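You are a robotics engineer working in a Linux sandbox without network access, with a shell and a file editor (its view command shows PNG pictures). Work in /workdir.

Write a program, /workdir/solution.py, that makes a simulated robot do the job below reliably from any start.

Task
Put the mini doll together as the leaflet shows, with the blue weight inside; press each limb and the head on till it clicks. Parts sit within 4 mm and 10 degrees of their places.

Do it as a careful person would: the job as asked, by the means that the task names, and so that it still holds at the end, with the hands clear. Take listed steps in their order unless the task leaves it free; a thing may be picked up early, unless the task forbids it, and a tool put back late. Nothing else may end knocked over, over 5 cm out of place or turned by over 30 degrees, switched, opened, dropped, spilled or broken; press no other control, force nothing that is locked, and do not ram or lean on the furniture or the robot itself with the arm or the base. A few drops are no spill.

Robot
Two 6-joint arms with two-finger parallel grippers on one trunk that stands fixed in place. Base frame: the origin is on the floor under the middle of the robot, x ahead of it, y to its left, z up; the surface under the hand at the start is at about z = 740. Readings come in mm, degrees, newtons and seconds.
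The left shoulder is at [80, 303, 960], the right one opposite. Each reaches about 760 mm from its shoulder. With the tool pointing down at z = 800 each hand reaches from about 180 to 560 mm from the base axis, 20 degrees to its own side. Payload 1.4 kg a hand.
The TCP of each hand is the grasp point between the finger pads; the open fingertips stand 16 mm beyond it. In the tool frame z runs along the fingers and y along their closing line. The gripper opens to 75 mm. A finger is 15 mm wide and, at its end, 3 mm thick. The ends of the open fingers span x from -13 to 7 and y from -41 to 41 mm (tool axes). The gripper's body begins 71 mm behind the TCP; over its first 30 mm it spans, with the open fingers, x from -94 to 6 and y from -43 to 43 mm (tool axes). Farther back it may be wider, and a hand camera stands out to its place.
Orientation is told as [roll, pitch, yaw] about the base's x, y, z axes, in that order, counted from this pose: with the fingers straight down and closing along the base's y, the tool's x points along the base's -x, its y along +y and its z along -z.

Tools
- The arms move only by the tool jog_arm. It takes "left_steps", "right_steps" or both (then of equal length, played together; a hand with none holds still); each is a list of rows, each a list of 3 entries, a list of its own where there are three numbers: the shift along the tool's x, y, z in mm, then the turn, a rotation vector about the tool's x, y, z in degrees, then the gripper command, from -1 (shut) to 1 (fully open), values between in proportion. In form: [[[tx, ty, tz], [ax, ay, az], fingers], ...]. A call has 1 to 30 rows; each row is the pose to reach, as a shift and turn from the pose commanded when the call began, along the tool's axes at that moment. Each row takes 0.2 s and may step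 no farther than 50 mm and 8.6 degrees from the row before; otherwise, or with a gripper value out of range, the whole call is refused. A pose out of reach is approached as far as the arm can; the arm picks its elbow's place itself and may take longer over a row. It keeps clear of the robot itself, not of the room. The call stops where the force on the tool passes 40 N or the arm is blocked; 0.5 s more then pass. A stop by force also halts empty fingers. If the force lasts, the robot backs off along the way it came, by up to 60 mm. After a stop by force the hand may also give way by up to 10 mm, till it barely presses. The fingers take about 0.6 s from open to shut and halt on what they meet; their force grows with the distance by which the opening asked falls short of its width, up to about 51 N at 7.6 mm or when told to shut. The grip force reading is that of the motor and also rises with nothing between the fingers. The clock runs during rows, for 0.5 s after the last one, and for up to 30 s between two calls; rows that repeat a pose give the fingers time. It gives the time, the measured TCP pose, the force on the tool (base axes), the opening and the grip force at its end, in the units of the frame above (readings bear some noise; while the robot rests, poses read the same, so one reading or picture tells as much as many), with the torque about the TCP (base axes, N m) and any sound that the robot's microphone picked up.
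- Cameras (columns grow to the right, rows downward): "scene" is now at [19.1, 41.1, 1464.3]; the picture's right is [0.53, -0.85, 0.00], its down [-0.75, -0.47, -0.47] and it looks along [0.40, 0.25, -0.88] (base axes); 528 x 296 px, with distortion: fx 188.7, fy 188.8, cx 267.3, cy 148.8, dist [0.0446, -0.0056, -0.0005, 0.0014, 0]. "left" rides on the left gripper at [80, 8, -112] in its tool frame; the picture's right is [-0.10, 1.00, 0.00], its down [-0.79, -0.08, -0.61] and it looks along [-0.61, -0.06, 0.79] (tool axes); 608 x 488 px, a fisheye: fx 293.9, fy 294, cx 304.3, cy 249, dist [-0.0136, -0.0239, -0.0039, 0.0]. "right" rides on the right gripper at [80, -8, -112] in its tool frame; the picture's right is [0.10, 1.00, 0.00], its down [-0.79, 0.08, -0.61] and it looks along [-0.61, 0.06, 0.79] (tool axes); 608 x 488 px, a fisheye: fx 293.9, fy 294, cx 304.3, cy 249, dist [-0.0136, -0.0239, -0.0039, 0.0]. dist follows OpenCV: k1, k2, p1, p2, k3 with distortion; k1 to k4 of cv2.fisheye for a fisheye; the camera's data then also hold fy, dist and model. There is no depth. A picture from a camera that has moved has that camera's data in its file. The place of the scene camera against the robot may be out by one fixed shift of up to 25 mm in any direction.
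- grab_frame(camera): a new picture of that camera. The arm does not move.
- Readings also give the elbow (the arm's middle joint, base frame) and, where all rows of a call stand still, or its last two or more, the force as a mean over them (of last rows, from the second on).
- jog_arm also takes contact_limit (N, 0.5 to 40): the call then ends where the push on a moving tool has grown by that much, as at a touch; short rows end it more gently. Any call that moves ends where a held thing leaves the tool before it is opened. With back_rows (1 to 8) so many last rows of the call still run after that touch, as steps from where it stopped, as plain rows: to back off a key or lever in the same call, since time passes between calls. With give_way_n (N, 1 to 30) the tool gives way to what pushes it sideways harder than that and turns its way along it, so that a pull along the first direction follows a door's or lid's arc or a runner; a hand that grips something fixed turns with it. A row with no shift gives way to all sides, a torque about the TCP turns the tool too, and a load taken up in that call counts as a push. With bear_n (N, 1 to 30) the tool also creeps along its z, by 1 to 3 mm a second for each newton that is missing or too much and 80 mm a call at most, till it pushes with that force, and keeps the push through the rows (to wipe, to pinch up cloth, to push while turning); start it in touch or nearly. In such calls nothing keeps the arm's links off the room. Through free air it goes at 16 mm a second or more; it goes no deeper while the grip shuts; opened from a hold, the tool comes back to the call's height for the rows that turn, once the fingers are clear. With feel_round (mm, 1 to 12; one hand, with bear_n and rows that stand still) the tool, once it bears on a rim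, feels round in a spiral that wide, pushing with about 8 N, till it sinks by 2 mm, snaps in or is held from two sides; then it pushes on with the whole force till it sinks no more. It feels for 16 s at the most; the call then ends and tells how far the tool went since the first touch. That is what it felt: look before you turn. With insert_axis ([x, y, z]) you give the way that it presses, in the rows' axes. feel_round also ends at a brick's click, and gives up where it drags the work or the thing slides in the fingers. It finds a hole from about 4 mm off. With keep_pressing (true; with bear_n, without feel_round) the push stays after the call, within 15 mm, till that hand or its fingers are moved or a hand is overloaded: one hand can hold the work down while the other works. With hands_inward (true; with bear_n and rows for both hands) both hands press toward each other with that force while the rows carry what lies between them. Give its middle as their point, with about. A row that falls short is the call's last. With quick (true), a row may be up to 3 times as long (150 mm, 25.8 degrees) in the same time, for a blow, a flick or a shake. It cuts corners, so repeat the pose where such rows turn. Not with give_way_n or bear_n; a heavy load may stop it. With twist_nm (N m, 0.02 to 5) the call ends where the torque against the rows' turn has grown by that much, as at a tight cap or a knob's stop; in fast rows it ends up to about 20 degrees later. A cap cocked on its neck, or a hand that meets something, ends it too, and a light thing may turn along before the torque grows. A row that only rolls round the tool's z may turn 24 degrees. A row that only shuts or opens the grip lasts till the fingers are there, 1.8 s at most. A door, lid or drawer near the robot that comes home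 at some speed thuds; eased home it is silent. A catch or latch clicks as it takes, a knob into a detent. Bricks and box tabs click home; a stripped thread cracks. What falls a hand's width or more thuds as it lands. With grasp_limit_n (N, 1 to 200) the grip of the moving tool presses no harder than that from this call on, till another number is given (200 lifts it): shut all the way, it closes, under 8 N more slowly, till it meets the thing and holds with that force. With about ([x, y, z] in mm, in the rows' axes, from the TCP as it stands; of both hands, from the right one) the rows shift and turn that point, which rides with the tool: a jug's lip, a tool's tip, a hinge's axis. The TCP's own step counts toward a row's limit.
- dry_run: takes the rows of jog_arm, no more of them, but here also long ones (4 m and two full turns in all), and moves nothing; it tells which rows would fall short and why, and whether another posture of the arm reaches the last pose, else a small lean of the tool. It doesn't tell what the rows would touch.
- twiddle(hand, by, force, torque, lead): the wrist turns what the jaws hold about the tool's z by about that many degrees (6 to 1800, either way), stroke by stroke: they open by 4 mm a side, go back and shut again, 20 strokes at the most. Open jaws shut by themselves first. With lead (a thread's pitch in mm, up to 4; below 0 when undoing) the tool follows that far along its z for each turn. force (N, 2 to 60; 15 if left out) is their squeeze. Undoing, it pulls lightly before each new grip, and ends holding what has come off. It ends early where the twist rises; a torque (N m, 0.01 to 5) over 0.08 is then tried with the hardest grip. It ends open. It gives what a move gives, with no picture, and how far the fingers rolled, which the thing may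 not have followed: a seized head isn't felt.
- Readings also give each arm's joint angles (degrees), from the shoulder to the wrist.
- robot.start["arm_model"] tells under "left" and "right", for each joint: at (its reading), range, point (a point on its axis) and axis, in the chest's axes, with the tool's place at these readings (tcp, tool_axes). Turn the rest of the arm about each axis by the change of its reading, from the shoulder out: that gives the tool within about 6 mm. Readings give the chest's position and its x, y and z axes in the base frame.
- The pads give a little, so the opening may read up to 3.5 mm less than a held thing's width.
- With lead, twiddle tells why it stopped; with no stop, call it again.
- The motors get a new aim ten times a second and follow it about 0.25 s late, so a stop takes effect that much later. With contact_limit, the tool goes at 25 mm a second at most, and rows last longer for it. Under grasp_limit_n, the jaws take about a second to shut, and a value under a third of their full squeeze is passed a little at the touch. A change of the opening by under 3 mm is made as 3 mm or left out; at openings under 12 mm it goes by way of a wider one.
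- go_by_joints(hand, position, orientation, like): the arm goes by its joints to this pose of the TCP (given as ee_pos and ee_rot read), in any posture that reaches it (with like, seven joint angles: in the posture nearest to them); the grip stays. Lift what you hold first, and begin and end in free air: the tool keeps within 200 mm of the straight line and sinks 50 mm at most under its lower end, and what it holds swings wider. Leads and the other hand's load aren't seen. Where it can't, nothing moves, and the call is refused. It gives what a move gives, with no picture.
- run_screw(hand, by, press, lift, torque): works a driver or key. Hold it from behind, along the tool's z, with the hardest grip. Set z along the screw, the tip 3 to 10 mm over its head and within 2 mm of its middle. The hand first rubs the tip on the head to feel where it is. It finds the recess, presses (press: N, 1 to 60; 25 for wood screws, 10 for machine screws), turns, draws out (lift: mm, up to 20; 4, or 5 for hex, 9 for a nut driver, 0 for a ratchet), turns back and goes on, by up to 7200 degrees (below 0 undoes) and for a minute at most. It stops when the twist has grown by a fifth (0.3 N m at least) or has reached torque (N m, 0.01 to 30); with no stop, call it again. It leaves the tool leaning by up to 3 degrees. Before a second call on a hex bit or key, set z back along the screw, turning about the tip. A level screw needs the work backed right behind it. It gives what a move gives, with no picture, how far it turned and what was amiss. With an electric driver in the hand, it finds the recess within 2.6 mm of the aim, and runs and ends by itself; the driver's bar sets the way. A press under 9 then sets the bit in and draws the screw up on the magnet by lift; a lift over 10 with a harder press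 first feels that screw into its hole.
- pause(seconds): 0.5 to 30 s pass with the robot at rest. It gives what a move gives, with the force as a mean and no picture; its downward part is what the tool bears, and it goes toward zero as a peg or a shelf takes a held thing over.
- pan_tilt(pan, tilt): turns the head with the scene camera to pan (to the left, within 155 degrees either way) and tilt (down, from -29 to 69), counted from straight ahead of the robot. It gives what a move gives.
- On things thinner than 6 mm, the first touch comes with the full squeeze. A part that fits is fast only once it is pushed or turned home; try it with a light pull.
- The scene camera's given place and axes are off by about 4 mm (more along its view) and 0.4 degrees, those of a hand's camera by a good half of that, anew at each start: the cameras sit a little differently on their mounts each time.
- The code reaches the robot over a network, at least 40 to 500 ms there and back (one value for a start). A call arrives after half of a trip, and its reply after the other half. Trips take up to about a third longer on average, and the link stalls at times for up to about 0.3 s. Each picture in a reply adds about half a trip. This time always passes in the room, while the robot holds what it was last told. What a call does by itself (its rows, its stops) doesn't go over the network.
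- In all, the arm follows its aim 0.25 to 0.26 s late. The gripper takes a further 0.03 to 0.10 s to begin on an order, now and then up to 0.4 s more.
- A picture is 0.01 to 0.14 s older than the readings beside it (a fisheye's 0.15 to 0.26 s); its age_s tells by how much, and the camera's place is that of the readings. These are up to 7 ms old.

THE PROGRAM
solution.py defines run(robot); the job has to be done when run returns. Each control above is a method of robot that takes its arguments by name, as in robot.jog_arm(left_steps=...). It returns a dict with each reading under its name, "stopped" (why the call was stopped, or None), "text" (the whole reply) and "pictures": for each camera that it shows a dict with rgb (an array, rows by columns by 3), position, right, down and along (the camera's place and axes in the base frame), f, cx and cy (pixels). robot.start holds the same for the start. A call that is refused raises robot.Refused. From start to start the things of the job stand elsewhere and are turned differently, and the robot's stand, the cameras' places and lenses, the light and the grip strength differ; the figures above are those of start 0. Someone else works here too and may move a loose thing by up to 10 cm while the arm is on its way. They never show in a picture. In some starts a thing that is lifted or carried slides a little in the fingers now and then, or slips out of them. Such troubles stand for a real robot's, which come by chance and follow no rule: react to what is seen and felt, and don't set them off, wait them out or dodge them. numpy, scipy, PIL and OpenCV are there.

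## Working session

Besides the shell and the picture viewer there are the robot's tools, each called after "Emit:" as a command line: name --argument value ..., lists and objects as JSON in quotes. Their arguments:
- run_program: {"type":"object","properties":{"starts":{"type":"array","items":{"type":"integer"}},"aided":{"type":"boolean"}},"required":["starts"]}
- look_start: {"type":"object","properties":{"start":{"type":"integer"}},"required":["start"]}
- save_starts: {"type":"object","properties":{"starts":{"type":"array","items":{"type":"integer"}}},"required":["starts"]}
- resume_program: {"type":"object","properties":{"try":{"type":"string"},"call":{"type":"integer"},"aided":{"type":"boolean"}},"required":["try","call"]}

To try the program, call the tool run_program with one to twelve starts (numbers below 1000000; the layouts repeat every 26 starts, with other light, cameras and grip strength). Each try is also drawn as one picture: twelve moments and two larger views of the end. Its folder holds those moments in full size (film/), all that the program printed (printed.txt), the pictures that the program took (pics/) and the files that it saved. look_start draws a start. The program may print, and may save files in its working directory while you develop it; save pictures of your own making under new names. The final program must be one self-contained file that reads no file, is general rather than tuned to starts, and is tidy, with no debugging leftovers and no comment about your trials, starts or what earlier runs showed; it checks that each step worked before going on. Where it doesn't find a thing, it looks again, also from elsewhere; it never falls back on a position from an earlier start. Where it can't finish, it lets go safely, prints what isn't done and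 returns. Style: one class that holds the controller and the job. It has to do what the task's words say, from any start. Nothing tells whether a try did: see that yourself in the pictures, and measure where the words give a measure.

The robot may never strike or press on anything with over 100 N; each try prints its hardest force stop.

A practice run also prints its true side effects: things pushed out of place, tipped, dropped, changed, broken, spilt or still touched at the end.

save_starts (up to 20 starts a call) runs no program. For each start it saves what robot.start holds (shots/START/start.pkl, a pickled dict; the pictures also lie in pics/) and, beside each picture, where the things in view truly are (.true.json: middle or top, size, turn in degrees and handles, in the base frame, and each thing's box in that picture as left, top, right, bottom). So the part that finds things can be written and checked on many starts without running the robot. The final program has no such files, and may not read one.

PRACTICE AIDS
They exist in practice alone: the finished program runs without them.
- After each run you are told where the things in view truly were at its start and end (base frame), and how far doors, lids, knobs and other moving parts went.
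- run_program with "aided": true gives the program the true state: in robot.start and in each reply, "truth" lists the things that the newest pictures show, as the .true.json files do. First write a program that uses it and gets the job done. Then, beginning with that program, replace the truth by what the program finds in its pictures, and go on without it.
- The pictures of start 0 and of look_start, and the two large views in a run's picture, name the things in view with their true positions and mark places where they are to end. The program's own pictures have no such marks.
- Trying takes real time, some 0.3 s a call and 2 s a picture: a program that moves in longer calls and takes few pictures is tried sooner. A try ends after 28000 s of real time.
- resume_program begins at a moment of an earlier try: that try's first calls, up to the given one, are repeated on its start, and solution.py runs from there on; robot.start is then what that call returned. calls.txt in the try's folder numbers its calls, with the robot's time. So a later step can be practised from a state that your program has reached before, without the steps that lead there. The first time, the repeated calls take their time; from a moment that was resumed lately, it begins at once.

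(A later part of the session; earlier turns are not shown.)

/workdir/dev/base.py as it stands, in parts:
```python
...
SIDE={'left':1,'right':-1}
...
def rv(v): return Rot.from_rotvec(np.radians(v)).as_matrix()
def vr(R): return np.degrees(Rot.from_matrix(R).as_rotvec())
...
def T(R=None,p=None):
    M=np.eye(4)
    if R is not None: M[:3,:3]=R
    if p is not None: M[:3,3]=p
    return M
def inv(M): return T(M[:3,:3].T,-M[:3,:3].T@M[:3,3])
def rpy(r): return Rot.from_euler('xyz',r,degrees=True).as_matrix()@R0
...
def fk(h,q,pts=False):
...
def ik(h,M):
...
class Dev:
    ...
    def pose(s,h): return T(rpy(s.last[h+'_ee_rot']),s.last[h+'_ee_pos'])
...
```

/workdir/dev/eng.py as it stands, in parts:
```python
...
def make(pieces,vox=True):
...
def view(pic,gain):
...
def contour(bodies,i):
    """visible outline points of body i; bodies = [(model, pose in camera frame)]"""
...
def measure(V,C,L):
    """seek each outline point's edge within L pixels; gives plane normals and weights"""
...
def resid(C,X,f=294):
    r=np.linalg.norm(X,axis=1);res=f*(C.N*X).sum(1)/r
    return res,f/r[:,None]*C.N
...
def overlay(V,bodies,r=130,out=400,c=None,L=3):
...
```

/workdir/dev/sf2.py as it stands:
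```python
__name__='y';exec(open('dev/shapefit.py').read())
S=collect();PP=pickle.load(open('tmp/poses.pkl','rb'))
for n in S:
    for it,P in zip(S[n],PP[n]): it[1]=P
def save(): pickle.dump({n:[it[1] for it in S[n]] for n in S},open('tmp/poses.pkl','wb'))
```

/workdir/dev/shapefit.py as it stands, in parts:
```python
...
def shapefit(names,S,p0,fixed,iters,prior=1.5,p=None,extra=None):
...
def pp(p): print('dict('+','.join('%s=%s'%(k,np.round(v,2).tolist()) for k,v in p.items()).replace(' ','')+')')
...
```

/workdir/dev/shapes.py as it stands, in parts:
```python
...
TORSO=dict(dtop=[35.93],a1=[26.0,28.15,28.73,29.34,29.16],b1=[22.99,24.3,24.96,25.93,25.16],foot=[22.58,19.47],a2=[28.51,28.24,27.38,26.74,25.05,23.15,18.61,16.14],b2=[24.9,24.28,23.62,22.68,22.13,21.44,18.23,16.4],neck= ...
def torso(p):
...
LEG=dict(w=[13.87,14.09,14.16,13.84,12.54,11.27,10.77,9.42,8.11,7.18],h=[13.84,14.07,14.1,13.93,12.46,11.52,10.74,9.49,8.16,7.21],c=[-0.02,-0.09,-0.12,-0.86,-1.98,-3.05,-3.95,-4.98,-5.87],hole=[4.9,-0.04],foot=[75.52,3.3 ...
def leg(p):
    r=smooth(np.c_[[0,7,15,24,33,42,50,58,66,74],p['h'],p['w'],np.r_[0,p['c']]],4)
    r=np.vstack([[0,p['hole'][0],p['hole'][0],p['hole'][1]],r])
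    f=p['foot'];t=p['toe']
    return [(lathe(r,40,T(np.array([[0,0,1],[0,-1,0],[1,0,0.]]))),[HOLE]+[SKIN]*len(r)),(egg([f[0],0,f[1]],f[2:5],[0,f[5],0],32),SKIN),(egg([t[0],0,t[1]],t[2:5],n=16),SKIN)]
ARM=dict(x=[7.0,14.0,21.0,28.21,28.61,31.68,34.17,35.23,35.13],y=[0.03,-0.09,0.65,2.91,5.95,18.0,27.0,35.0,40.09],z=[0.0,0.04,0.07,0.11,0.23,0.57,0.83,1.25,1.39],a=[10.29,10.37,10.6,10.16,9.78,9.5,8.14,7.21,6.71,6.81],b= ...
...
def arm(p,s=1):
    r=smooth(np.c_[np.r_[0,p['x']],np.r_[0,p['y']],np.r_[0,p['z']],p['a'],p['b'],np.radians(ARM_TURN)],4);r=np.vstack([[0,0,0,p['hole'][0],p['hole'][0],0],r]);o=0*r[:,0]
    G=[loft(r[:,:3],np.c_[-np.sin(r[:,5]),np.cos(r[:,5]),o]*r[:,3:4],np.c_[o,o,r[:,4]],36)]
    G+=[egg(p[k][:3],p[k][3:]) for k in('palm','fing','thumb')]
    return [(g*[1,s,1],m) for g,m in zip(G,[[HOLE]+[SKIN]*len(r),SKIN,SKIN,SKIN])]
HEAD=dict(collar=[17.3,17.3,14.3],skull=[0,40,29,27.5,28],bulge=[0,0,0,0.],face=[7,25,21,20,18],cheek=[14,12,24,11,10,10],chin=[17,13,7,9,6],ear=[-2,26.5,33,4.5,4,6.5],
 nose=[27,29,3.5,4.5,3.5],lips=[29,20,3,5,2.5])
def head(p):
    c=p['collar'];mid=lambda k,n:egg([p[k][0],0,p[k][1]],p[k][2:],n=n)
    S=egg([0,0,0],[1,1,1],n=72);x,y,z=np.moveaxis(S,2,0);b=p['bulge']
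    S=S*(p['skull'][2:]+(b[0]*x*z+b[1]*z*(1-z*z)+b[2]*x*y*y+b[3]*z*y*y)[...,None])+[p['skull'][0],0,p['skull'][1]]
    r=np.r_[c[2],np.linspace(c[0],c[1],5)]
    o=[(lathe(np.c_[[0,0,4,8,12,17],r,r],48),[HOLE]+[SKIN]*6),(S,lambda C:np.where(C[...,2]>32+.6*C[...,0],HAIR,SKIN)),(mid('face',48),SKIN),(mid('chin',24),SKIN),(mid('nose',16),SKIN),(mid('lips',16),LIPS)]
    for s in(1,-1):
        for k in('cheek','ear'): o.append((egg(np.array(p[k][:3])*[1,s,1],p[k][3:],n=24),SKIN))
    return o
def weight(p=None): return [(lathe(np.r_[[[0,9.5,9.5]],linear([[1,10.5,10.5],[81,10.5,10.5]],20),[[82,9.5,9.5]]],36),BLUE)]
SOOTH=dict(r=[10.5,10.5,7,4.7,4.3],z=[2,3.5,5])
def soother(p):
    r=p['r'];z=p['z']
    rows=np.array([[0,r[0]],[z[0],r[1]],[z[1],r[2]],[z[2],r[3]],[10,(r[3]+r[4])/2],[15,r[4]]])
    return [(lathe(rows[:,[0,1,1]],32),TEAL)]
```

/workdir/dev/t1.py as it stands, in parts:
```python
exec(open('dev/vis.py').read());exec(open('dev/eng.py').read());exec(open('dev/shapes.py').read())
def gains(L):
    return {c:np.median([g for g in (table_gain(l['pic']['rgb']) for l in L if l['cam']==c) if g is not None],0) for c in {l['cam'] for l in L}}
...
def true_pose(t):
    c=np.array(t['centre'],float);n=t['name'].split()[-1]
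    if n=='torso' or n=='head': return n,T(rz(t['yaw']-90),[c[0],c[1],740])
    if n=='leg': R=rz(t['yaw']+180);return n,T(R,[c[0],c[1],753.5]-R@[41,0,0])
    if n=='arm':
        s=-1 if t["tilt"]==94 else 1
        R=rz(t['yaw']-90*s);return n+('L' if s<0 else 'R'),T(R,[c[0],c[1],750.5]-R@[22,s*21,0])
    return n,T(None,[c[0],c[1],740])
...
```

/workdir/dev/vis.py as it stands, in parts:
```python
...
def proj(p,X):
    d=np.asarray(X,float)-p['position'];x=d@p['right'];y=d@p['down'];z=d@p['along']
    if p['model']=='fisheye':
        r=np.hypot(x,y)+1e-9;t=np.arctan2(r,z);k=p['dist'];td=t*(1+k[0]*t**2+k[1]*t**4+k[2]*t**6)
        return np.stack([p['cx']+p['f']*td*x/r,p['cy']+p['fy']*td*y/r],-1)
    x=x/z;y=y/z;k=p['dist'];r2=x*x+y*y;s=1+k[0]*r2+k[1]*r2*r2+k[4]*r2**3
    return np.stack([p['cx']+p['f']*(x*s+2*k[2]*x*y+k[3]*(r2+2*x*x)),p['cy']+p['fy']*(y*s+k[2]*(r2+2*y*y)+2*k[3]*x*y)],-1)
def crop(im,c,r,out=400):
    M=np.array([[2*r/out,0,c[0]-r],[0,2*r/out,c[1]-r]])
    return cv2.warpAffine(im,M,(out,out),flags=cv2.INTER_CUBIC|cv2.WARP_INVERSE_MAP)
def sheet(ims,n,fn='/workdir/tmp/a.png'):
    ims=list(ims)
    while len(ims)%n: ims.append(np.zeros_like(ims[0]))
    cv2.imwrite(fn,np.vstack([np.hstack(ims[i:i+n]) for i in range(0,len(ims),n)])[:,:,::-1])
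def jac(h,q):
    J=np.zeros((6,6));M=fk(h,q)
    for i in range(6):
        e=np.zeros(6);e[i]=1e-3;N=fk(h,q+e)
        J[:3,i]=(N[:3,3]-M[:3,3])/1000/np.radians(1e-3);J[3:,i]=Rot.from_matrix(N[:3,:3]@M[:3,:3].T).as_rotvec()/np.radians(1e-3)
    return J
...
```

View /workdir/tmp/a.png

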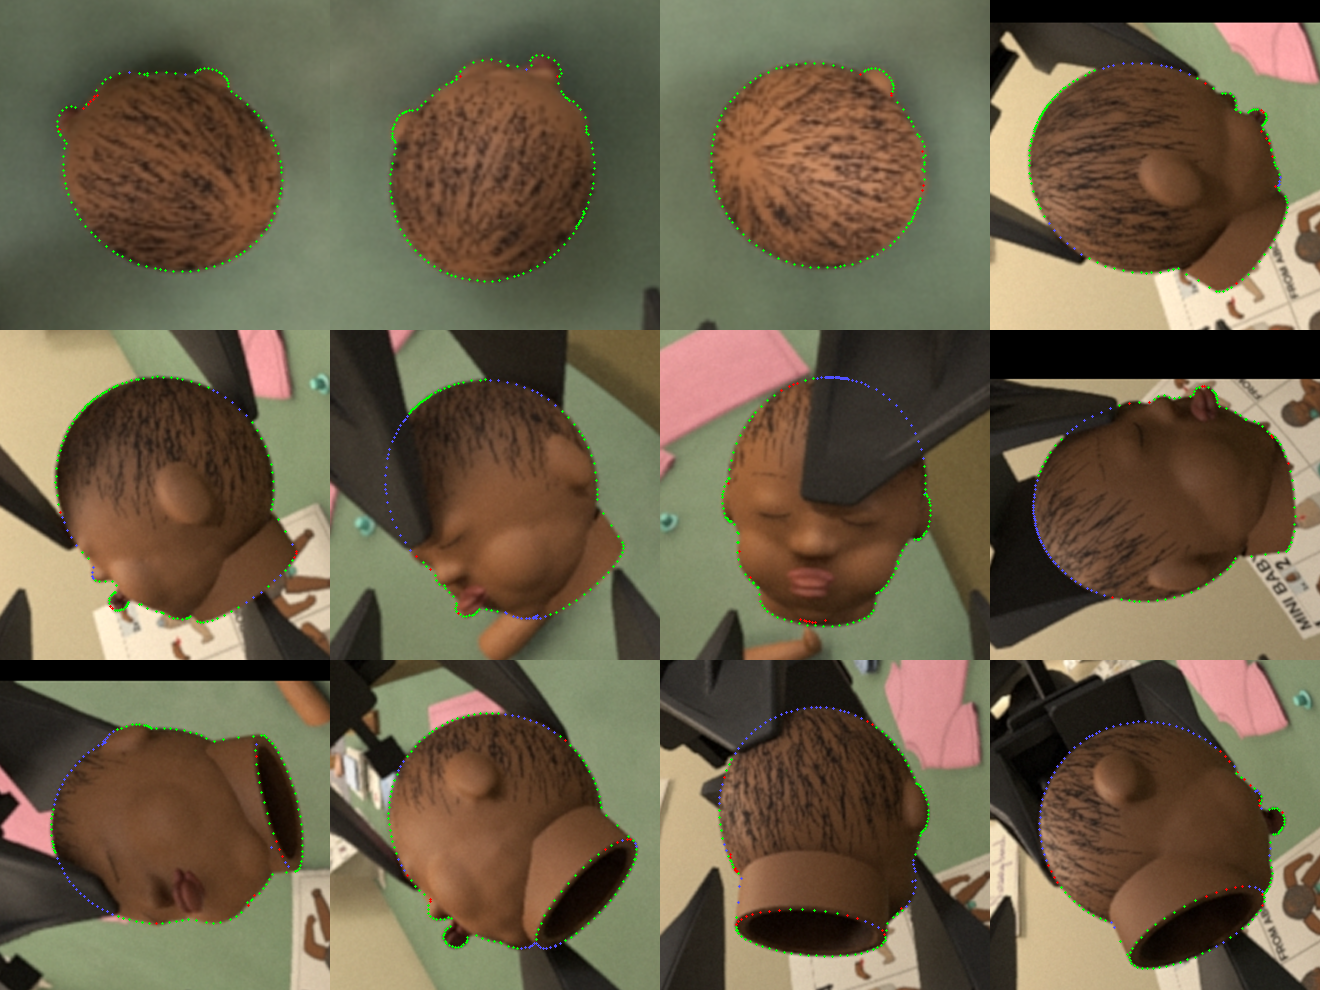

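```bash
cd /workdir; python - <<'E'
s=open('dev/shapes.py').read()
a=s.index('HEAD=dict(');b=s.index('def head(')
s=s[:a]+"HEAD=dict(collar=[17.97,18.87],skull=[1.14,36.95,30.35,27.57,31.04],bulge=[-0.16,-0.55,-0.08,0.6],face=[9.27,22.69,20.73,22.69,20.89],cheek=[16.59,10.81,21.54,11.46,10.41,11.86],chin=[18.04,10.87,6.86,8.68,9.09],ear=[0.01,27.38,30.25,4.85,3.22,7.16],nose=[28.92,27.75,5.34,4.59,3.44],lips=[32.54,18.1,3.0,4.88,2.67])\n"+s[b:]
s=s.replace("r=np.r_[c[2],np.linspace(c[0],c[1],5)]","r=np.linspace(c[0],c[1],5)").replace("np.c_[[0,0,4,8,12,17],r,r],48),[HOLE]+[SKIN]*6)","np.c_[[0,4,8,12,17],r,r],48),SKIN)")
open('dev/shapes.py','w').write(s)
E
cat > tmp/h.py <<'E'
exec(open('dev/sf2.py').read())
M=make(soother(SOOTH));o=[]
for V,P,_ in S['soother']:
    o.append(crop(V.rgb,pix(V,P[:3,:3]@M.mid+P[:3,3]),30,300))
p=shapefit(['soother'],S,SOOTH,[],[4,3,2,2],prior=1,extra=lambda p:np.array([(max(p['r'][:2])-10.5)/.05]));pp(p)
M=make(soother(p))
for V,P,_ in S['soother']: o.append(overlay(V,[(M,P)],r=30,out=300))
sheet(o,5)
L=pickle.load(open('runs/005_start0/log.pkl','rb'));print(len(L),[(l['cam'],l['t']['name'][-5:]) for l in L])
E
python tmp/h.py
```

```text
4 5 med 0.152 step 0.21
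3 5 med 0.123 step 0.16
2 5 med 0.124 step 0.14
2 5 med 0.118 step 0.05
dict(r=[10.26,10.5,7.0,4.7,3.99],z=[1.85,3.5,5.0])
34 [('left', 'torso'), ('left', 'torso'), ('left', 'torso'), ('left', 'torso'), ('left', 'torso'), ('left', 'eight'), ('left', 'eight'), ('left', 'eight'), ('left', 'eight'), ('left', 'eight'), ('left', 'l leg'), ('left', 'l leg'), ('left', 'l leg'), ('left', 'l leg'), ('left', 'l leg'), ('left', 'l arm'), ('left', 'l arm'), ('left', 'l arm'), ('left', 'l arm'), ('left', ' head'), ('left', ' head'), ('left', ' head'), ('left', ' head'), ('left', ' head'), ('left', 'other'), ('left', 'other'), ('left', 'other'), ('left', 'other'), ('left', 'other'), ('right', 'l leg'), ('right', 'l leg'), ('right', 'l leg'), ('right', 'l leg'), ('right', 'l leg')]
```

View /workdir/tmp/a.png

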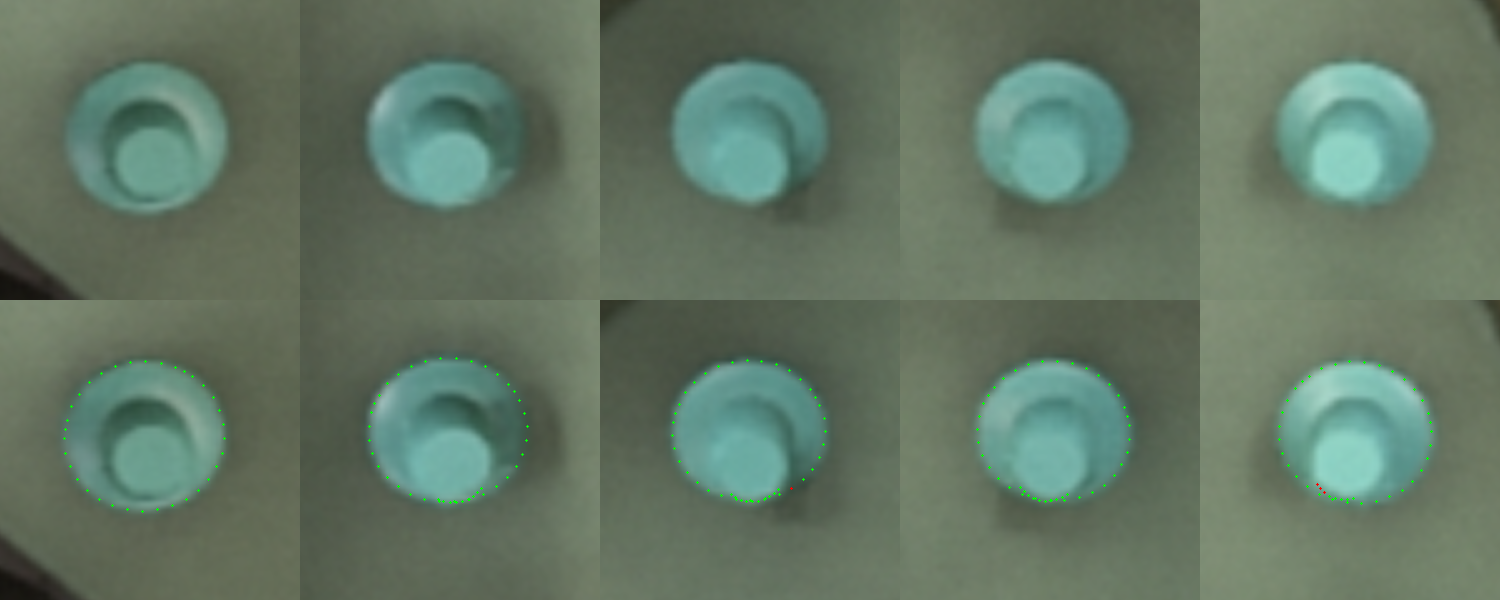

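```bash
cd /workdir; sed -i 's/^SOOTH=.*/SOOTH=dict(r=[10.3,10.5,7.0,4.7,4.2],z=[1.85,3.5,5.0])/' dev/shapes.py
cat > dev/ba.py <<'E'
__name__='y';exec(open('dev/shapefit.py').read())
import json
Ms=dict(torso=make(torso(TORSO)),leg=make(leg(LEG)),armR=make(arm(ARM,1)),armL=make(arm(ARM,-1)),head=make(head(HEAD)),weight=make(weight()),soother=make(soother(SOOTH)))
L=pickle.load(open('runs/005_start0/log.pkl','rb'))+pickle.load(open('runs/008_start0/log.pkl','rb'))[:-1]
tr=json.load(open('shots/0/pics/000_scene.true.json'))['things']
B=[list(true_pose(t))+[1.] for t in tr];g=gains(L)
for b in B:
    if b[0].startswith('arm'): b[1]=b[1]@T(None,[0,0,0])
def ap(P,p): return p@P[:3,:3].T+P[:3,3]
def visible(V,C,b):
    c=ap(inv(C)@b[1],Ms[b[0]].mid);d=np.linalg.norm(c);uv=pix(V,c)
    return d<480 and c[2]/d>.45 and 15<uv[0]<593 and 15<uv[1]<473
def obs(V,C,b,L):
    M=Ms[b[0]];P=inv(C)@b[1];P=P.copy();P[:3,3]/=b[2]
    return measure(V,contour([(M,P)],0),L)
def camfit(V,C,Ls,use):
    C0=C.copy()
    for Lk in Ls:
        O=[(b,obs(V,C,b,Lk)) for b in use if visible(V,C,b)]
        for it in range(3):
            H=np.diag(1/np.array([8,8,8,5,5,5.])**2);e=inv(C0)@C;gv=H@np.r_[e[:3,3],vr(e[:3,:3])];sc=0
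            for b,c in O:
                X=ap(inv(C)@b[1],Ms[b[0]].p[c.k]*b[2]);res,gr=resid(c,X);J=-np.c_[gr,np.cross(X,gr)*np.pi/180]
                sg=max(.5,Lk/4);w=c.w/(1+(res/sg)**2)/sg**2/6;H=H+J.T@(J*w[:,None]);gv=gv+J.T@(w*res);sc+=(c.w*np.exp(-(res/2)**2)).sum()
            x=-np.linalg.solve(H,gv);C=C@T(rv(x[3:]),x[:3])
    return C,sc
Vs=[view(l['pic'],g[l['cam']]) for l in L];rng=np.random.default_rng(0);Cs=[]
if __import__('os').path.exists('tmp/ba.pkl'): Cs,B=pickle.load(open('tmp/ba.pkl','rb'))
else:
  E=np.eye(4)
  for V in Vs:
    best=max((camfit(V,V.pose@(E if i%2==0 else np.eye(4))@T(rv(rng.normal(0,2,3)*(i>1))),(30,20,12,8,5),B) for i in range(5)),key=lambda r:r[1]);Cs.append(best[0]);E=inv(V.pose)@best[0]
for Lk in (10,8,6,5,4,3,3,2,2):
    n=6*len(Vs)+7*len(B);H=np.zeros((n,n));gv=np.zeros(n);tot=[];info=[]
    for i,(V,C) in enumerate(zip(Vs,Cs)):
        e=inv(V.pose)@C;s=slice(6*i,6*i+6);W=1/np.array([15,15,15,8,8,8.])**2;H[s,s]+=np.diag(W);gv[s]+=W*np.r_[e[:3,3],vr(e[:3,:3])]
        for j,b in enumerate(B):
            if not visible(V,C,b): continue
            c=obs(V,C,b,Lk);M=Ms[b[0]];P=inv(C)@b[1];p=M.p[c.k]*b[2];X=ap(P,p);res,gr=resid(c,X);gb=gr@P[:3,:3]
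            J=np.c_[-gr,-np.cross(X,gr)*np.pi/180,gb,np.cross(p,gb)*np.pi/180,(gb*p).sum(1)];k=np.r_[6*i:6*i+6,6*len(Vs)+7*j:6*len(Vs)+7*j+7]
            sg=max(.4,Lk/4);w=c.w/(1+(res/sg)**2)/sg**2/6;H[np.ix_(k,k)]+=J.T@(J*w[:,None]);gv[k]+=J.T@(w*res);tot.append(np.c_[res,c.w])
        info.append(np.sqrt(np.diag(np.linalg.inv(H[s,s]))))
    for j,(b,t) in enumerate(zip(B,tr)):
        def pr(x):
            P=b[1]@T(rv(x[3:6]),x[:3]);o=[]
            if b[0] in('torso','head','weight','soother'):
                o+=list((P[:3,3]-[*t['centre'][:2],740])/[.3,.3,.03]*(1 if b[0]!='head' else np.array([.05,.05,1])))+list(P[:2,2]/.001)
                if b[0] in('weight','soother'): o.append(x[5])
            return np.r_[o,x[:6]/20,x[6]/.05]
        r0=pr(np.zeros(7));J=np.array([(pr(np.eye(7)[k]*1e-4)-r0)/1e-4 for k in range(7)]).T;s=slice(6*len(Vs)+7*j,6*len(Vs)+7*j+7);H[s,s]+=J.T@J;gv[s]+=J.T@r0
    x=-np.linalg.solve(H,gv)
    for i in range(len(Vs)): Cs[i]=Cs[i]@T(rv(x[6*i+3:6*i+6]),x[6*i:6*i+3])
    for j,b in enumerate(B): y=x[6*len(Vs)+7*j:][:7];b[1]=b[1]@T(rv(y[3:6]),y[:3]);b[2]*=1+y[6]
    tot=np.vstack(tot);print(Lk,np.median(np.abs(tot[tot[:,1]>.3,0])),np.array([b[2] for b in B]).round(3).tolist())
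sd=np.sqrt(np.diag(np.linalg.inv(H)))
for j,(b,t) in enumerate(zip(B,tr)):
    p=ap(b[1],Ms[b[0]].p*b[2]);print(b[0],b[1][:3,3],Rot.from_matrix(b[1][:3,:3]).as_euler('xyz',degrees=True),'z',p[:,2].min().round(1),p[:,2].max().round(1),'true',t['centre'],t['yaw'],'local',ap(inv(b[1]),np.array(t['centre'])),'sd',sd[6*len(Vs)+7*j+6].round(4))
pickle.dump((Cs,B),open('tmp/ba.pkl','wb'))
pickle.dump([dict(h=l['cam'],tag=l['tag'],read=l['read'],cam=V.pose,true=C,sd=s) for l,V,C,s in zip(L,Vs,Cs,info)],open('tmp/kin.pkl','wb'))
E
rm -f tmp/ba.pkl; time python dev/ba.py
```

```text
10 0.5298539877486409 [0.993, 0.989, 0.983, 0.98, 1.034, 1.024, 0.987, 0.975]
8 0.30416453345896943 [0.993, 0.988, 0.985, 0.983, 1.041, 1.033, 0.987, 0.973]
6 0.2594598434460979 [0.993, 0.987, 0.985, 0.984, 1.041, 1.034, 0.987, 0.972]
5 0.247612802403202 [0.993, 0.987, 0.985, 0.983, 1.04, 1.034, 0.987, 0.971]
4 0.23918910447142894 [0.993, 0.987, 0.984, 0.983, 1.04, 1.033, 0.987, 0.97]
3 0.23234892631077655 [0.993, 0.986, 0.984, 0.983, 1.04, 1.033, 0.987, 0.969]
3 0.22744306339581544 [0.993, 0.986, 0.984, 0.983, 1.04, 1.033, 0.987, 0.969]
2 0.22266403173673008 [0.993, 0.985, 0.983, 0.982, 1.039, 1.032, 0.986, 0.968]
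2 0.21812558593367126 [0.993, 0.986, 0.983, 0.982, 1.038, 1.032, 0.986, 0.968]
torso [356.04 137.11 740.  ] [  0.11  -0.17 -59.34] z 739.9 835.3 true [356.0, 137.0, 788.0] 31.0 local [ 0.22 -0.   48.  ] sd 0.0014
weight [317.99 422.56 740.01] [ 0.05 -0.07 -0.32] z 740.0 820.8 true [318.0, 423.0, 781.0] 127.0 local [ 0.06  0.48 40.99] sd 0.0022
leg [408.31 260.3  753.45] [ -0.38  -0.4  152.29] z 739.6 774.3 true [373.0, 279.0, 758.0] -21.0 local [39.99 -0.17  4.27] sd 0.0015
leg [425.93  -9.28 752.81] [  -0.3    -0.14 -167.64] z 738.9 773.3 true [387.0, -19.0, 758.0] 19.0 local [40.12  1.14  5.09] sd 0.0018
armR [550.66 299.64 752.43] [-3.66  2.96 97.75] z 740.1 763.1 true [528.0, 319.0, 750.0] -172.0 local [22.34 19.88 -0.01] sd 0.0022
armL [583.3   84.45 752.41] [  3.15   4.01 -68.01] z 740.0 763.0 true [573.0, 56.0, 750.0] -159.0 local [ 22.63 -20.22   0.28] sd 0.0024
head [477.74 159.78 739.98] [ -0.01  -0.01 127.3 ] z 740.0 806.8 true [477.0, 162.0, 774.0] -143.0 local [ 2.22 -0.76 34.02] sd 0.0015
soother [275.   152.25 740.02] [-0.04  0.    1.26] z 740.0 754.5 true [275.0, 152.0, 748.0] -89.0 local [-0.   -0.25  7.98] sd 0.0031
real	0m53.363s
user	0m52.041s
sys	0m1.499s
```

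```bash
cd /workdir; cat > tmp/kin.py <<'E'
exec(open('dev/vis.py').read())
from scipy.optimize import least_squares
K=pickle.load(open('tmp/kin.pkl','rb'))
for h in SIDE:
    D=[k for k in K if k['h']==h and k['sd'][:3].max()<1.5]
    for k in D:
        k['M']=T(rpy(k['read'][h+'_ee_rot']),k['read'][h+'_ee_pos']);k['q']=ik(h,k['M']);k['mount']=inv(k['M'])@k['cam']
        k['tau']=jac(h,k['q']).T@np.r_[k['read'][h+'_contact_force'],k['read'][h+'_torque']]
    print(h,len(D),D[0]['mount'][:3,3],D[-1]['mount'][:3,3])
    def grav(q,c):
        M=fk(h,q);J=jac(h,q);F=np.array([0,0,-10.]);return J.T@np.r_[F,np.cross(M[:3,:3]@c/1000,F)]
    for k in D: k['g']=grav(k['q'],np.array([-30,0,-110.]))
    for mode in (0,1,2,3):
        def res(x,raw=False):
            o=[]
            for k in D:
                dq=x[:6]+(mode>=1)*x[12:18]*k['tau']+(mode>=2)*x[18:24]*k['g']+(mode>=3)*x[24:30]*np.tanh((k['g']+k['tau'])/.1)
                C=fk(h,k['q']+dq)@k['mount']@T(rv(x[9:12]),x[6:9]);e=inv(C)@k['true'];e=np.r_[e[:3,3],vr(e[:3,:3])];o.append(e if raw else e/np.hypot(k['sd'],[.3,.3,.3,.1,.1,.1]))
            return np.array(o) if raw else np.r_[np.ravel(o),x/np.r_[[3]*6,[3]*3,[.5]*3,[1]*18]]
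        x=least_squares(res,np.zeros(30)).x;r=res(x,True);print(mode,'rms',r.std(0));print(x.reshape(-1,6)[:3+mode-(mode==0)])
        if mode==0:
            for k,e in zip(D,r): print(k['tag'],k['q'].round(0),e,k['sd'][[0,3]]) if len(D)<40 or np.random.rand()<.5 else 0
E
python tmp/kin.py
```

```text
left 27 [  80.22    7.2  -112.64] [  79.25    7.85 -112.53]
0 rms [1.38 1.73 0.87 0.34 0.25 0.18]
[[-0.43 -1.16  1.61 -1.6  -1.44  1.16]
 [ 1.24 -1.21  1.47 -0.17  0.11  0.24]]
mini doll torso [ 40.  17. 108.  55.  90. -88.] [-0.28  1.06  1.26  0.36  0.05 -0.2 ] [0.22 0.06]
mini doll torso [ 37.  28.  93.  58.  90. -42.] [-1.44  0.43  1.3   0.26  0.1   0.17] [0.18 0.05]
mini doll torso [29. 32. 86. 61. 90. -0.] [-1.22 -1.27  0.3   0.02  0.18  0.23] [0.16 0.04]
mini doll torso [21. 29. 93. 59. 90. 42.] [ 0.38 -1.14  0.09 -0.12  0.07  0.13] [0.14 0.05]
mini doll torso [ 17.  18. 108.  54.  90.  88.] [ 0.36  0.05 -0.68 -0.12 -0.05  0.05] [0.18 0.05]
body weight [-12.   8. 123.  49.  90. -85.] [ 0.48 -0.38 -2.48 -0.61  0.41 -0.06] [0.31 0.09]
body weight [-16.  18. 111.  50.  90. -41.] [ 1.65  1.07 -0.88 -0.55 -0.23 -0.03] [0.25 0.09]
body weight [-25.  23. 104.  53.  90.  -0.] [ 2.25  2.12 -0.69 -0.1  -0.65 -0.34] [0.35 0.1 ]
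body weight [-34.  20. 110.  51.  90.  41.] [ 0.47  5.35 -0.51  0.92 -0.41 -0.22] [0.48 0.29]
mini doll leg [ 16.  19. 121.  39.  90. -87.] [-0.12  0.15 -1.32  0.05  0.42 -0.12] [0.22 0.07]
mini doll leg [ 12.  29. 107.  44.  90. -42.] [ 0.04  0.25  0.58 -0.35  0.07  0.13] [0.26 0.13]
mini doll leg [  4.  33. 101.  46.  90.  -1.] [ 0.64 -0.09 -0.41 -0.24 -0.18 -0.05] [0.19 0.06]
mini doll leg [ -4.  30. 106.  45.  90.  41.] [ 1.19  0.86  0.08  0.06 -0.41 -0.14] [0.19 0.11]
mini doll leg [ -9.  20. 121.  39.  90.  87.] [-0.08  2.1  -0.79  0.35 -0.35 -0.06] [0.33 0.18]
mini doll arm [  6.  46.  77.  56.  90. -91.] [-2.35 -1.79 -0.68 -0.36  0.22 -0.22] [0.48 0.12]
mini doll arm [  4.  60.  51.  68.  90. -45.] [-2.26 -1.75 -0.5  -0.25 -0.11  0.01] [0.31 0.08]
mini doll arm [-11.  48.  77.  56.  90.  90.] [0.76 1.09 1.01 0.66 0.19 0.2 ] [0.55 0.12]
mini doll head [ 28.  36.  85.  58.  90. -90.] [-1.91 -0.13  0.34  0.23  0.12 -0.27] [0.23 0.06]
mini doll head [ 26.  49.  64.  66.  90. -44.] [-3.1  -1.05  0.51  0.12  0.16  0.14] [0.28 0.06]
mini doll head [19. 57. 50. 73. 90. -0.] [-0.85 -3.75 -0.76 -0.12  0.1   0.17] [0.16 0.06]
mini doll head [13. 51. 63. 67. 90. 43.] [ 1.68 -2.98 -0.21 -0.15 -0.06  0.07] [0.25 0.16]
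mini doll head [10. 38. 85. 57. 90. 90.] [ 2.35 -0.25  0.3   0.   -0.17  0.04] [0.21 0.04]
magnetic soother [ 52.   6. 136.  37.  90. -82.] [ 1.66  0.8  -0.43  0.39 -0.13 -0.4 ] [0.16 0.07]
magnetic soother [ 46.  16. 125.  39.  90. -40.] [0.45 1.68 1.25 0.39 0.07 0.2 ] [0.15 0.08]
magnetic soother [ 36.  19. 120.  40.  90.   0.] [-0.22  0.61  1.01  0.05  0.25  0.29] [0.2  0.08]
magnetic soother [ 26.  17. 124.  40.  90.  40.] [-0.35  0.92  0.58 -0.15  0.15  0.09] [0.21 0.12]
magnetic soother [ 20.   7. 136.  37.  90.  84.] [-0.77  1.24 -0.75 -0.14 -0.09  0.01] [0.15 0.05]
1 rms [1.36 1.69 0.88 0.34 0.25 0.19]
[[-0.43 -1.19  1.57 -1.51 -1.44  1.17]
 [ 1.28 -1.37  1.75 -0.18  0.11  0.23]
 [ 0.21  0.09  0.05 -0.06 -0.69 -0.34]
 [ 0.    0.    0.    0.    0.    0.  ]]
2 rms [1.07 1.5  0.79 0.36 0.26 0.19]
[[-0.43 -1.21 -0.41 -1.53 -1.45  1.1 ]
 [ 1.24 -1.29  2.29 -0.46  0.17  0.21]
 [ 0.21  0.14  0.01  0.   -0.69 -0.04]
 [-0.   -0.    0.94 -1.08 -2.43  0.06]
 [ 0.    0.    0.    0.    0.    0.  ]]
3 rms [1.07 1.47 0.78 0.36 0.26 0.19]
[[-0.42 -1.08 -0.41 -1.54 -1.46  1.11]
 [ 1.26 -1.29  2.33 -0.5   0.17  0.21]
 [ 0.52  0.15  0.01  0.07 -0.03 -0.09]
 [ 0.   -0.    0.96 -1.33 -1.9   0.06]
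 [-0.08 -0.12 -0.05 -0.04 -0.15 -0.  ]]
right 28 [  79.7    -7.28 -111.73] [  79.3    -7.39 -112.04]
0 rms [0.73 1.18 0.88 0.17 0.38 0.16]
[[ 0.61  1.16 -1.25  1.31  3.51  2.19]
 [ 0.88  1.78  0.8  -0.16  0.21  0.09]]
mini doll leg [34. 53. 64. 62. 90. 44.] [ 1.49  1.31 -0.16  0.1  -0.2   0.42] [0.23 0.1 ]
mini doll leg [40. 60. 51. 69. 90.  0.] [-0.11  1.92  0.69  0.3  -0.31  0.25] [0.24 0.09]
mini doll leg [ 47.  55.  63.  63.  90. -43.] [ 0.06 -0.54  0.78  0.26 -0.41  0.3 ] [0.28 0.14]
mini doll leg [ 50.  42.  86.  53.  90. -90.] [ 1.52 -0.73  1.06  0.44 -0.4   0.27] [0.25 0.09]
0 free [ 44.  36. 104.  39.  90.   4.] [ 0.24 -0.58 -0.35 -0.07 -0.18 -0.1 ] [0.67 0.15]
0 down [ 44.  37. 105.  38.  90.   4.] [ 0.28  0.13  0.11  0.   -0.21 -0.07] [0.65 0.15]
0 down [ 44.  38. 105.  37.  90.   4.] [ 0.06 -0.48  0.26 -0.14 -0.24 -0.11] [0.62 0.15]
0 down [ 44.  39. 105.  35.  90.   4.] [ 0.32 -0.19  0.76 -0.23 -0.25 -0.16] [0.61 0.15]
0 down [ 44.  39. 106.  34.  90.   4.] [ 0.45  0.09  0.07 -0.15 -0.31 -0.14] [0.61 0.14]
0 down [ 44.  40. 106.  34.  90.   4.] [ 0.22  0.25 -0.6  -0.12 -0.29 -0.1 ] [0.62 0.15]
0 down [ 44.  40. 106.  34.  90.   4.] [ 0.02  0.67 -0.69 -0.19 -0.3  -0.12] [0.62 0.15]
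0 down [ 44.  40. 105.  34.  90.   4.] [ 0.37  0.65 -0.87 -0.23 -0.25 -0.1 ] [0.61 0.15]
0 down [ 44.  40. 105.  35.  90.   4.] [-0.19  1.33 -1.43 -0.2  -0.27 -0.13] [0.62 0.15]
0 max [ 44.  40. 105.  35.  90.   4.] [-0.3   1.63 -1.72 -0.1  -0.26 -0.13] [0.62 0.15]
0 side [ 44.  41. 104.  36.  90.   4.] [ 0.05  1.52 -1.55 -0.2  -0.27 -0.21] [0.59 0.15]
0 side [ 43.  42. 102.  38.  89.   3.] [ 0.56  1.88 -1.57 -0.08 -0.18 -0.15] [0.58 0.15]
0 side [ 43.  41. 104.  36.  89.   3.] [-0.56  1.35 -1.57 -0.16 -0.32 -0.05] [0.63 0.15]
0 side [ 44.  41. 104.  36.  89.   4.] [-1.82  1.45 -1.11 -0.18 -0.38  0.03] [0.6  0.15]
0 side [ 44.  42. 102.  38.  90.   4.] [-2.01  1.08 -1.39 -0.06 -0.51  0.02] [0.58 0.15]
0 side [ 44.  41. 104.  36.  90.   4.] [-0.1   1.49 -1.46 -0.15 -0.34 -0.22] [0.61 0.15]
0 up [ 44.  37. 105.  38.  90.   4.] [ 0.56 -0.62  1.26 -0.24 -0.33 -0.2 ] [0.64 0.15]
1 free [ 42.  19. 146. -27.  94.   5.] [-0.14 -1.84  0.01  0.09  0.59 -0.11] [0.26 0.07]
1 down [ 42.  21. 146. -29.  94.   5.] [-0.19 -1.36  0.28  0.07  0.61 -0.08] [0.28 0.08]
1 down [ 42.  23. 146. -32.  94.   5.] [-0.39 -1.3   0.29  0.11  0.6  -0.08] [0.29 0.09]
1 down [ 42.  25. 146. -33.  94.   5.] [-0.55 -0.99  0.4   0.07  0.57 -0.07] [0.32 0.1 ]
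1 down [ 42.  25. 147. -35.  95.   5.] [-0.55 -0.52 -0.08 -0.03  0.52 -0.09] [0.31 0.1 ]
1 max [ 42.  25. 147. -35.  94.   5.] [-0.52 -0.06  0.11 -0.04  0.57 -0.1 ] [0.31 0.1 ]
1 up [ 42.  19. 146. -27.  94.   5.] [-0.42 -2.49  0.15  0.09  0.59 -0.08] [0.29 0.09]
1 rms [0.71 0.89 0.43 0.17 0.36 0.16]
[[ 0.59  1.11 -1.14  1.23  3.53  2.21]
 [ 0.79  1.43  1.15 -0.01  0.3   0.17]
 [ 0.23  0.06  0.01  0.07 -0.89 -0.15]
 [ 0.    0.    0.    0.    0.    0.  ]]
2 rms [0.7  0.63 0.51 0.19 0.34 0.15]
[[ 0.59  1.99 -1.45  1.1   3.64  2.2 ]
 [ 0.87  1.72  1.19 -0.01  0.37  0.24]
 [ 0.22  0.07 -0.02  0.14 -0.85 -0.15]
 [-0.   -0.23  0.17  0.07  0.98 -0.23]
 [ 0.    0.    0.    0.    0.    0.  ]]
3 rms [0.71 0.64 0.51 0.2  0.34 0.15]
[[ 0.6   2.01 -1.46  1.12  3.62  2.21]
 [ 0.76  1.7   1.23 -0.02  0.36  0.24]
 [ 0.12  0.08 -0.04  0.14 -0.62 -0.61]
 [-0.   -0.22  0.15  0.08  1.09 -0.22]
 [ 0.05 -0.03  0.03 -0.   -0.06  0.07]]
```

```bash
cd /workdir; cat > tmp/kin.py <<'E'
exec(open('dev/vis.py').read())
from scipy.optimize import least_squares
K=pickle.load(open('tmp/kin.pkl','rb'))
for h in SIDE:
    D=[k for k in K if k['h']==h and k['sd'][:3].max()<1.5]
    for k in D:
        k['M']=T(rpy(k['read'][h+'_ee_rot']),k['read'][h+'_ee_pos']);k['q']=ik(h,k['M']);k['mount']=inv(k['M'])@k['cam']
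        k['qj']=np.array(k['read'][h+'_joint angles'])[[0,1,3,4,5,6]]
        k['tau']=jac(h,k['q']).T@np.r_[k['read'][h+'_contact_force'],k['read'][h+'_torque']]
    m=np.mean([k['mount'] for k in D],0);m[:3,:3]=Rot.from_matrix(m[:3,:3]).as_matrix()
    six=lambda e:np.r_[e[:3,3],vr(e[:3,:3])]
    print(h,m);print('ee vs cam',np.std([six(k['mount']@inv(m)) for k in D],0))
    print('joints vs cam',np.mean([six(inv(fk(h,k['qj']))@k['cam']@inv(m)) for k in D],0),np.std([six(inv(fk(h,k['qj']))@k['cam']@inv(m)) for k in D],0))
    print('joints vs ee',np.std([six(inv(fk(h,k['qj']))@k['M']) for k in D],0))
    def grav(q):
        M,P=fk(h,q,True);J=jac(h,q);o=np.zeros(6);a=J[3:].T
        for c,w,n in(((P[0]+P[1])/2,12,2),((P[1]+P[2])/2,10,3),((P[2]+P[3])/2,4.5,4),(M[:3,3]+M[:3,:3]@[-35,0,-110],11,6)):
            for j in range(1,n): o[j]+=a[j]@np.cross((c-P[min(j-1,3)])/1000,[0,0,-w]) if j<5 else a[j]@np.cross((c-P[3])/1000,[0,0,-w])
        return o
    for src in('q','qj','qc'):
      for k in D: k['qc']=ik(h,k['cam']@inv(m));k['g']=grav(k['q'])
      for mode in (0,1,2):
        def res(x,raw=False):
            o=[]
            for k in D:
                dq=x[:6]+(mode>=1)*x[12:18]*(k['tau']+k['g'])+(mode>=2)*x[18:24]*(k[src]-[20,35,95,40,90,0])/57
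                C=fk(h,k[src]+dq)@m@T(rv(x[9:12]),x[6:9]);e=six(inv(C)@k['true']);o.append(e if raw else e/np.hypot(k['sd'],[.3,.3,.3,.1,.1,.1]))
            return np.array(o) if raw else np.r_[np.ravel(o),x/np.r_[[3]*6,[3]*3,[.5]*3,[1]*12]]
        x=least_squares(res,np.zeros(24)).x;r=res(x,True);print(src,mode,'rms',r.std(0))
        if src=='qc' and mode: print(x.reshape(-1,6)[:2+mode])
E
python tmp/kin.py
```

```text
left [[  -0.1    -0.79   -0.61   79.56]
 [   1.     -0.08   -0.06    7.97]
 [  -0.     -0.61    0.79 -112.5 ]
 [   0.      0.      0.      1.  ]]
ee vs cam [0.62 0.44 0.19 0.06 0.08 0.03]
joints vs cam [-0.01  0.12 -0.05 -0.02  0.01 -0.  ] [0.59 0.49 0.18 0.07 0.07 0.04]
joints vs ee [0.2  0.26 0.17 0.05 0.05 0.05]
q 0 rms [1.36 1.8  0.81 0.34 0.25 0.19]
q 1 rms [1.17 1.58 0.78 0.35 0.25 0.21]
q 2 rms [0.73 1.27 0.66 0.33 0.27 0.17]
qj 0 rms [1.38 1.78 0.91 0.34 0.25 0.18]
qj 1 rms [1.2  1.56 0.89 0.35 0.26 0.2 ]
qj 2 rms [0.77 1.26 0.74 0.33 0.27 0.17]
qc 0 rms [1.38 1.73 0.88 0.34 0.25 0.18]
qc 1 rms [1.17 1.5  0.85 0.36 0.25 0.2 ]
[[-0.44 -2.02  0.82 -0.9  -1.43  0.96]
 [ 0.88 -3.01  4.27 -0.28  0.21  0.06]
 [ 0.23  0.06  0.11 -0.17 -1.12 -0.2 ]]
qc 2 rms [0.62 1.17 0.69 0.34 0.28 0.15]
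[[-0.4  -1.13  1.98 -1.48 -1.46  0.92]
 [ 0.69 -1.17  1.55 -0.2   0.2   0.07]
 [ 0.03 -0.02 -0.02 -0.08 -1.06  0.69]
 [ 0.36 -0.55 -1.15 -1.13  0.06 -0.18]]
right [[   0.1    -0.79   -0.61   79.34]
 [   1.      0.08    0.06   -7.5 ]
 [  -0.     -0.61    0.79 -111.96]
 [   0.      0.      0.      1.  ]]
ee vs cam [0.17 0.22 0.18 0.04 0.03 0.03]
joints vs cam [-0.07  0.11  0.01 -0.01 -0.01  0.  ] [0.36 0.27 0.17 0.03 0.06 0.04]
joints vs ee [0.32 0.27 0.2  0.04 0.06 0.04]
q 0 rms [0.7  1.22 0.88 0.17 0.37 0.16]
q 1 rms [0.71 1.13 0.5  0.17 0.35 0.15]
q 2 rms [0.55 0.5  0.49 0.22 0.24 0.17]
qj 0 rms [0.71 1.25 0.92 0.19 0.37 0.16]
qj 1 rms [0.7  1.17 0.56 0.18 0.36 0.14]
qj 2 rms [0.55 0.54 0.53 0.24 0.24 0.17]
qc 0 rms [0.72 1.18 0.88 0.17 0.38 0.16]
qc 1 rms [0.72 1.11 0.51 0.17 0.37 0.15]
[[ 0.59  0.9  -1.28  1.36  3.54  2.17]
 [ 0.86  1.39  1.13 -0.16  0.26  0.21]
 [ 0.23  0.02  0.01  0.11 -0.8  -0.24]]
qc 2 rms [0.56 0.51 0.48 0.22 0.25 0.18]
[[ 0.81 -0.   -1.32  1.93  3.53  2.17]
 [ 0.96 -0.29  4.28 -0.12  0.16  0.12]
 [ 0.18  0.08 -0.03  0.07 -0.56  0.46]
 [-0.52  0.26  0.92  0.35 -4.03 -0.21]]
```

```bash
cd /workdir; cat > tmp/f.py <<'E'
exec(open('dev/vis.py').read())
L=pickle.load(open('runs/005_start0/log.pkl','rb'));L8=pickle.load(open('runs/008_start0/log.pkl','rb'));L7=pickle.load(open('runs/007_start16/log.pkl','rb'))
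o=[]
for l in (L[7],L[31],L8[0]):
    p=l['pic'];M=T(rpy(l['read'][l['cam']+'_ee_rot']),l['read'][l['cam']+'_ee_pos']);w=l['read'][l['cam']+'_grip_width']/2
    im=(255*(p['rgb']/255.)**.55).astype(np.uint8);c=np.array([304,345]);im=crop(im,c,150,600)
    for s in(1,-1):
        for x,z in((7,16),(-13,16),(7,-20),(7,-71),(-94,-71)):
            u=(proj(p,M[:3,:3]@[x,s*w,z]+M[:3,3])-c+150)*2;cv2.circle(im,tuple(u.astype(int).tolist()),3,(255,0,0),1)
    o.append(im)
for l in [l for l in L7 if l['tag']=='gripper'][:6:2]+[l for l in L7 if l['tag']=='gripper'][1:7:2]:
    p=l['pic'];M=T(rpy(l['read']['left_ee_rot']),l['read']['left_ee_pos'])
    im=(255*(p['rgb']/255.)**.55).astype(np.uint8);o.append(crop(im,proj(p,M[:3,:3]@[-10,0,-70]+M[:3,3]),200,600))
sheet(o,3)
E
python tmp/f.py
```

```text
(no output)
```

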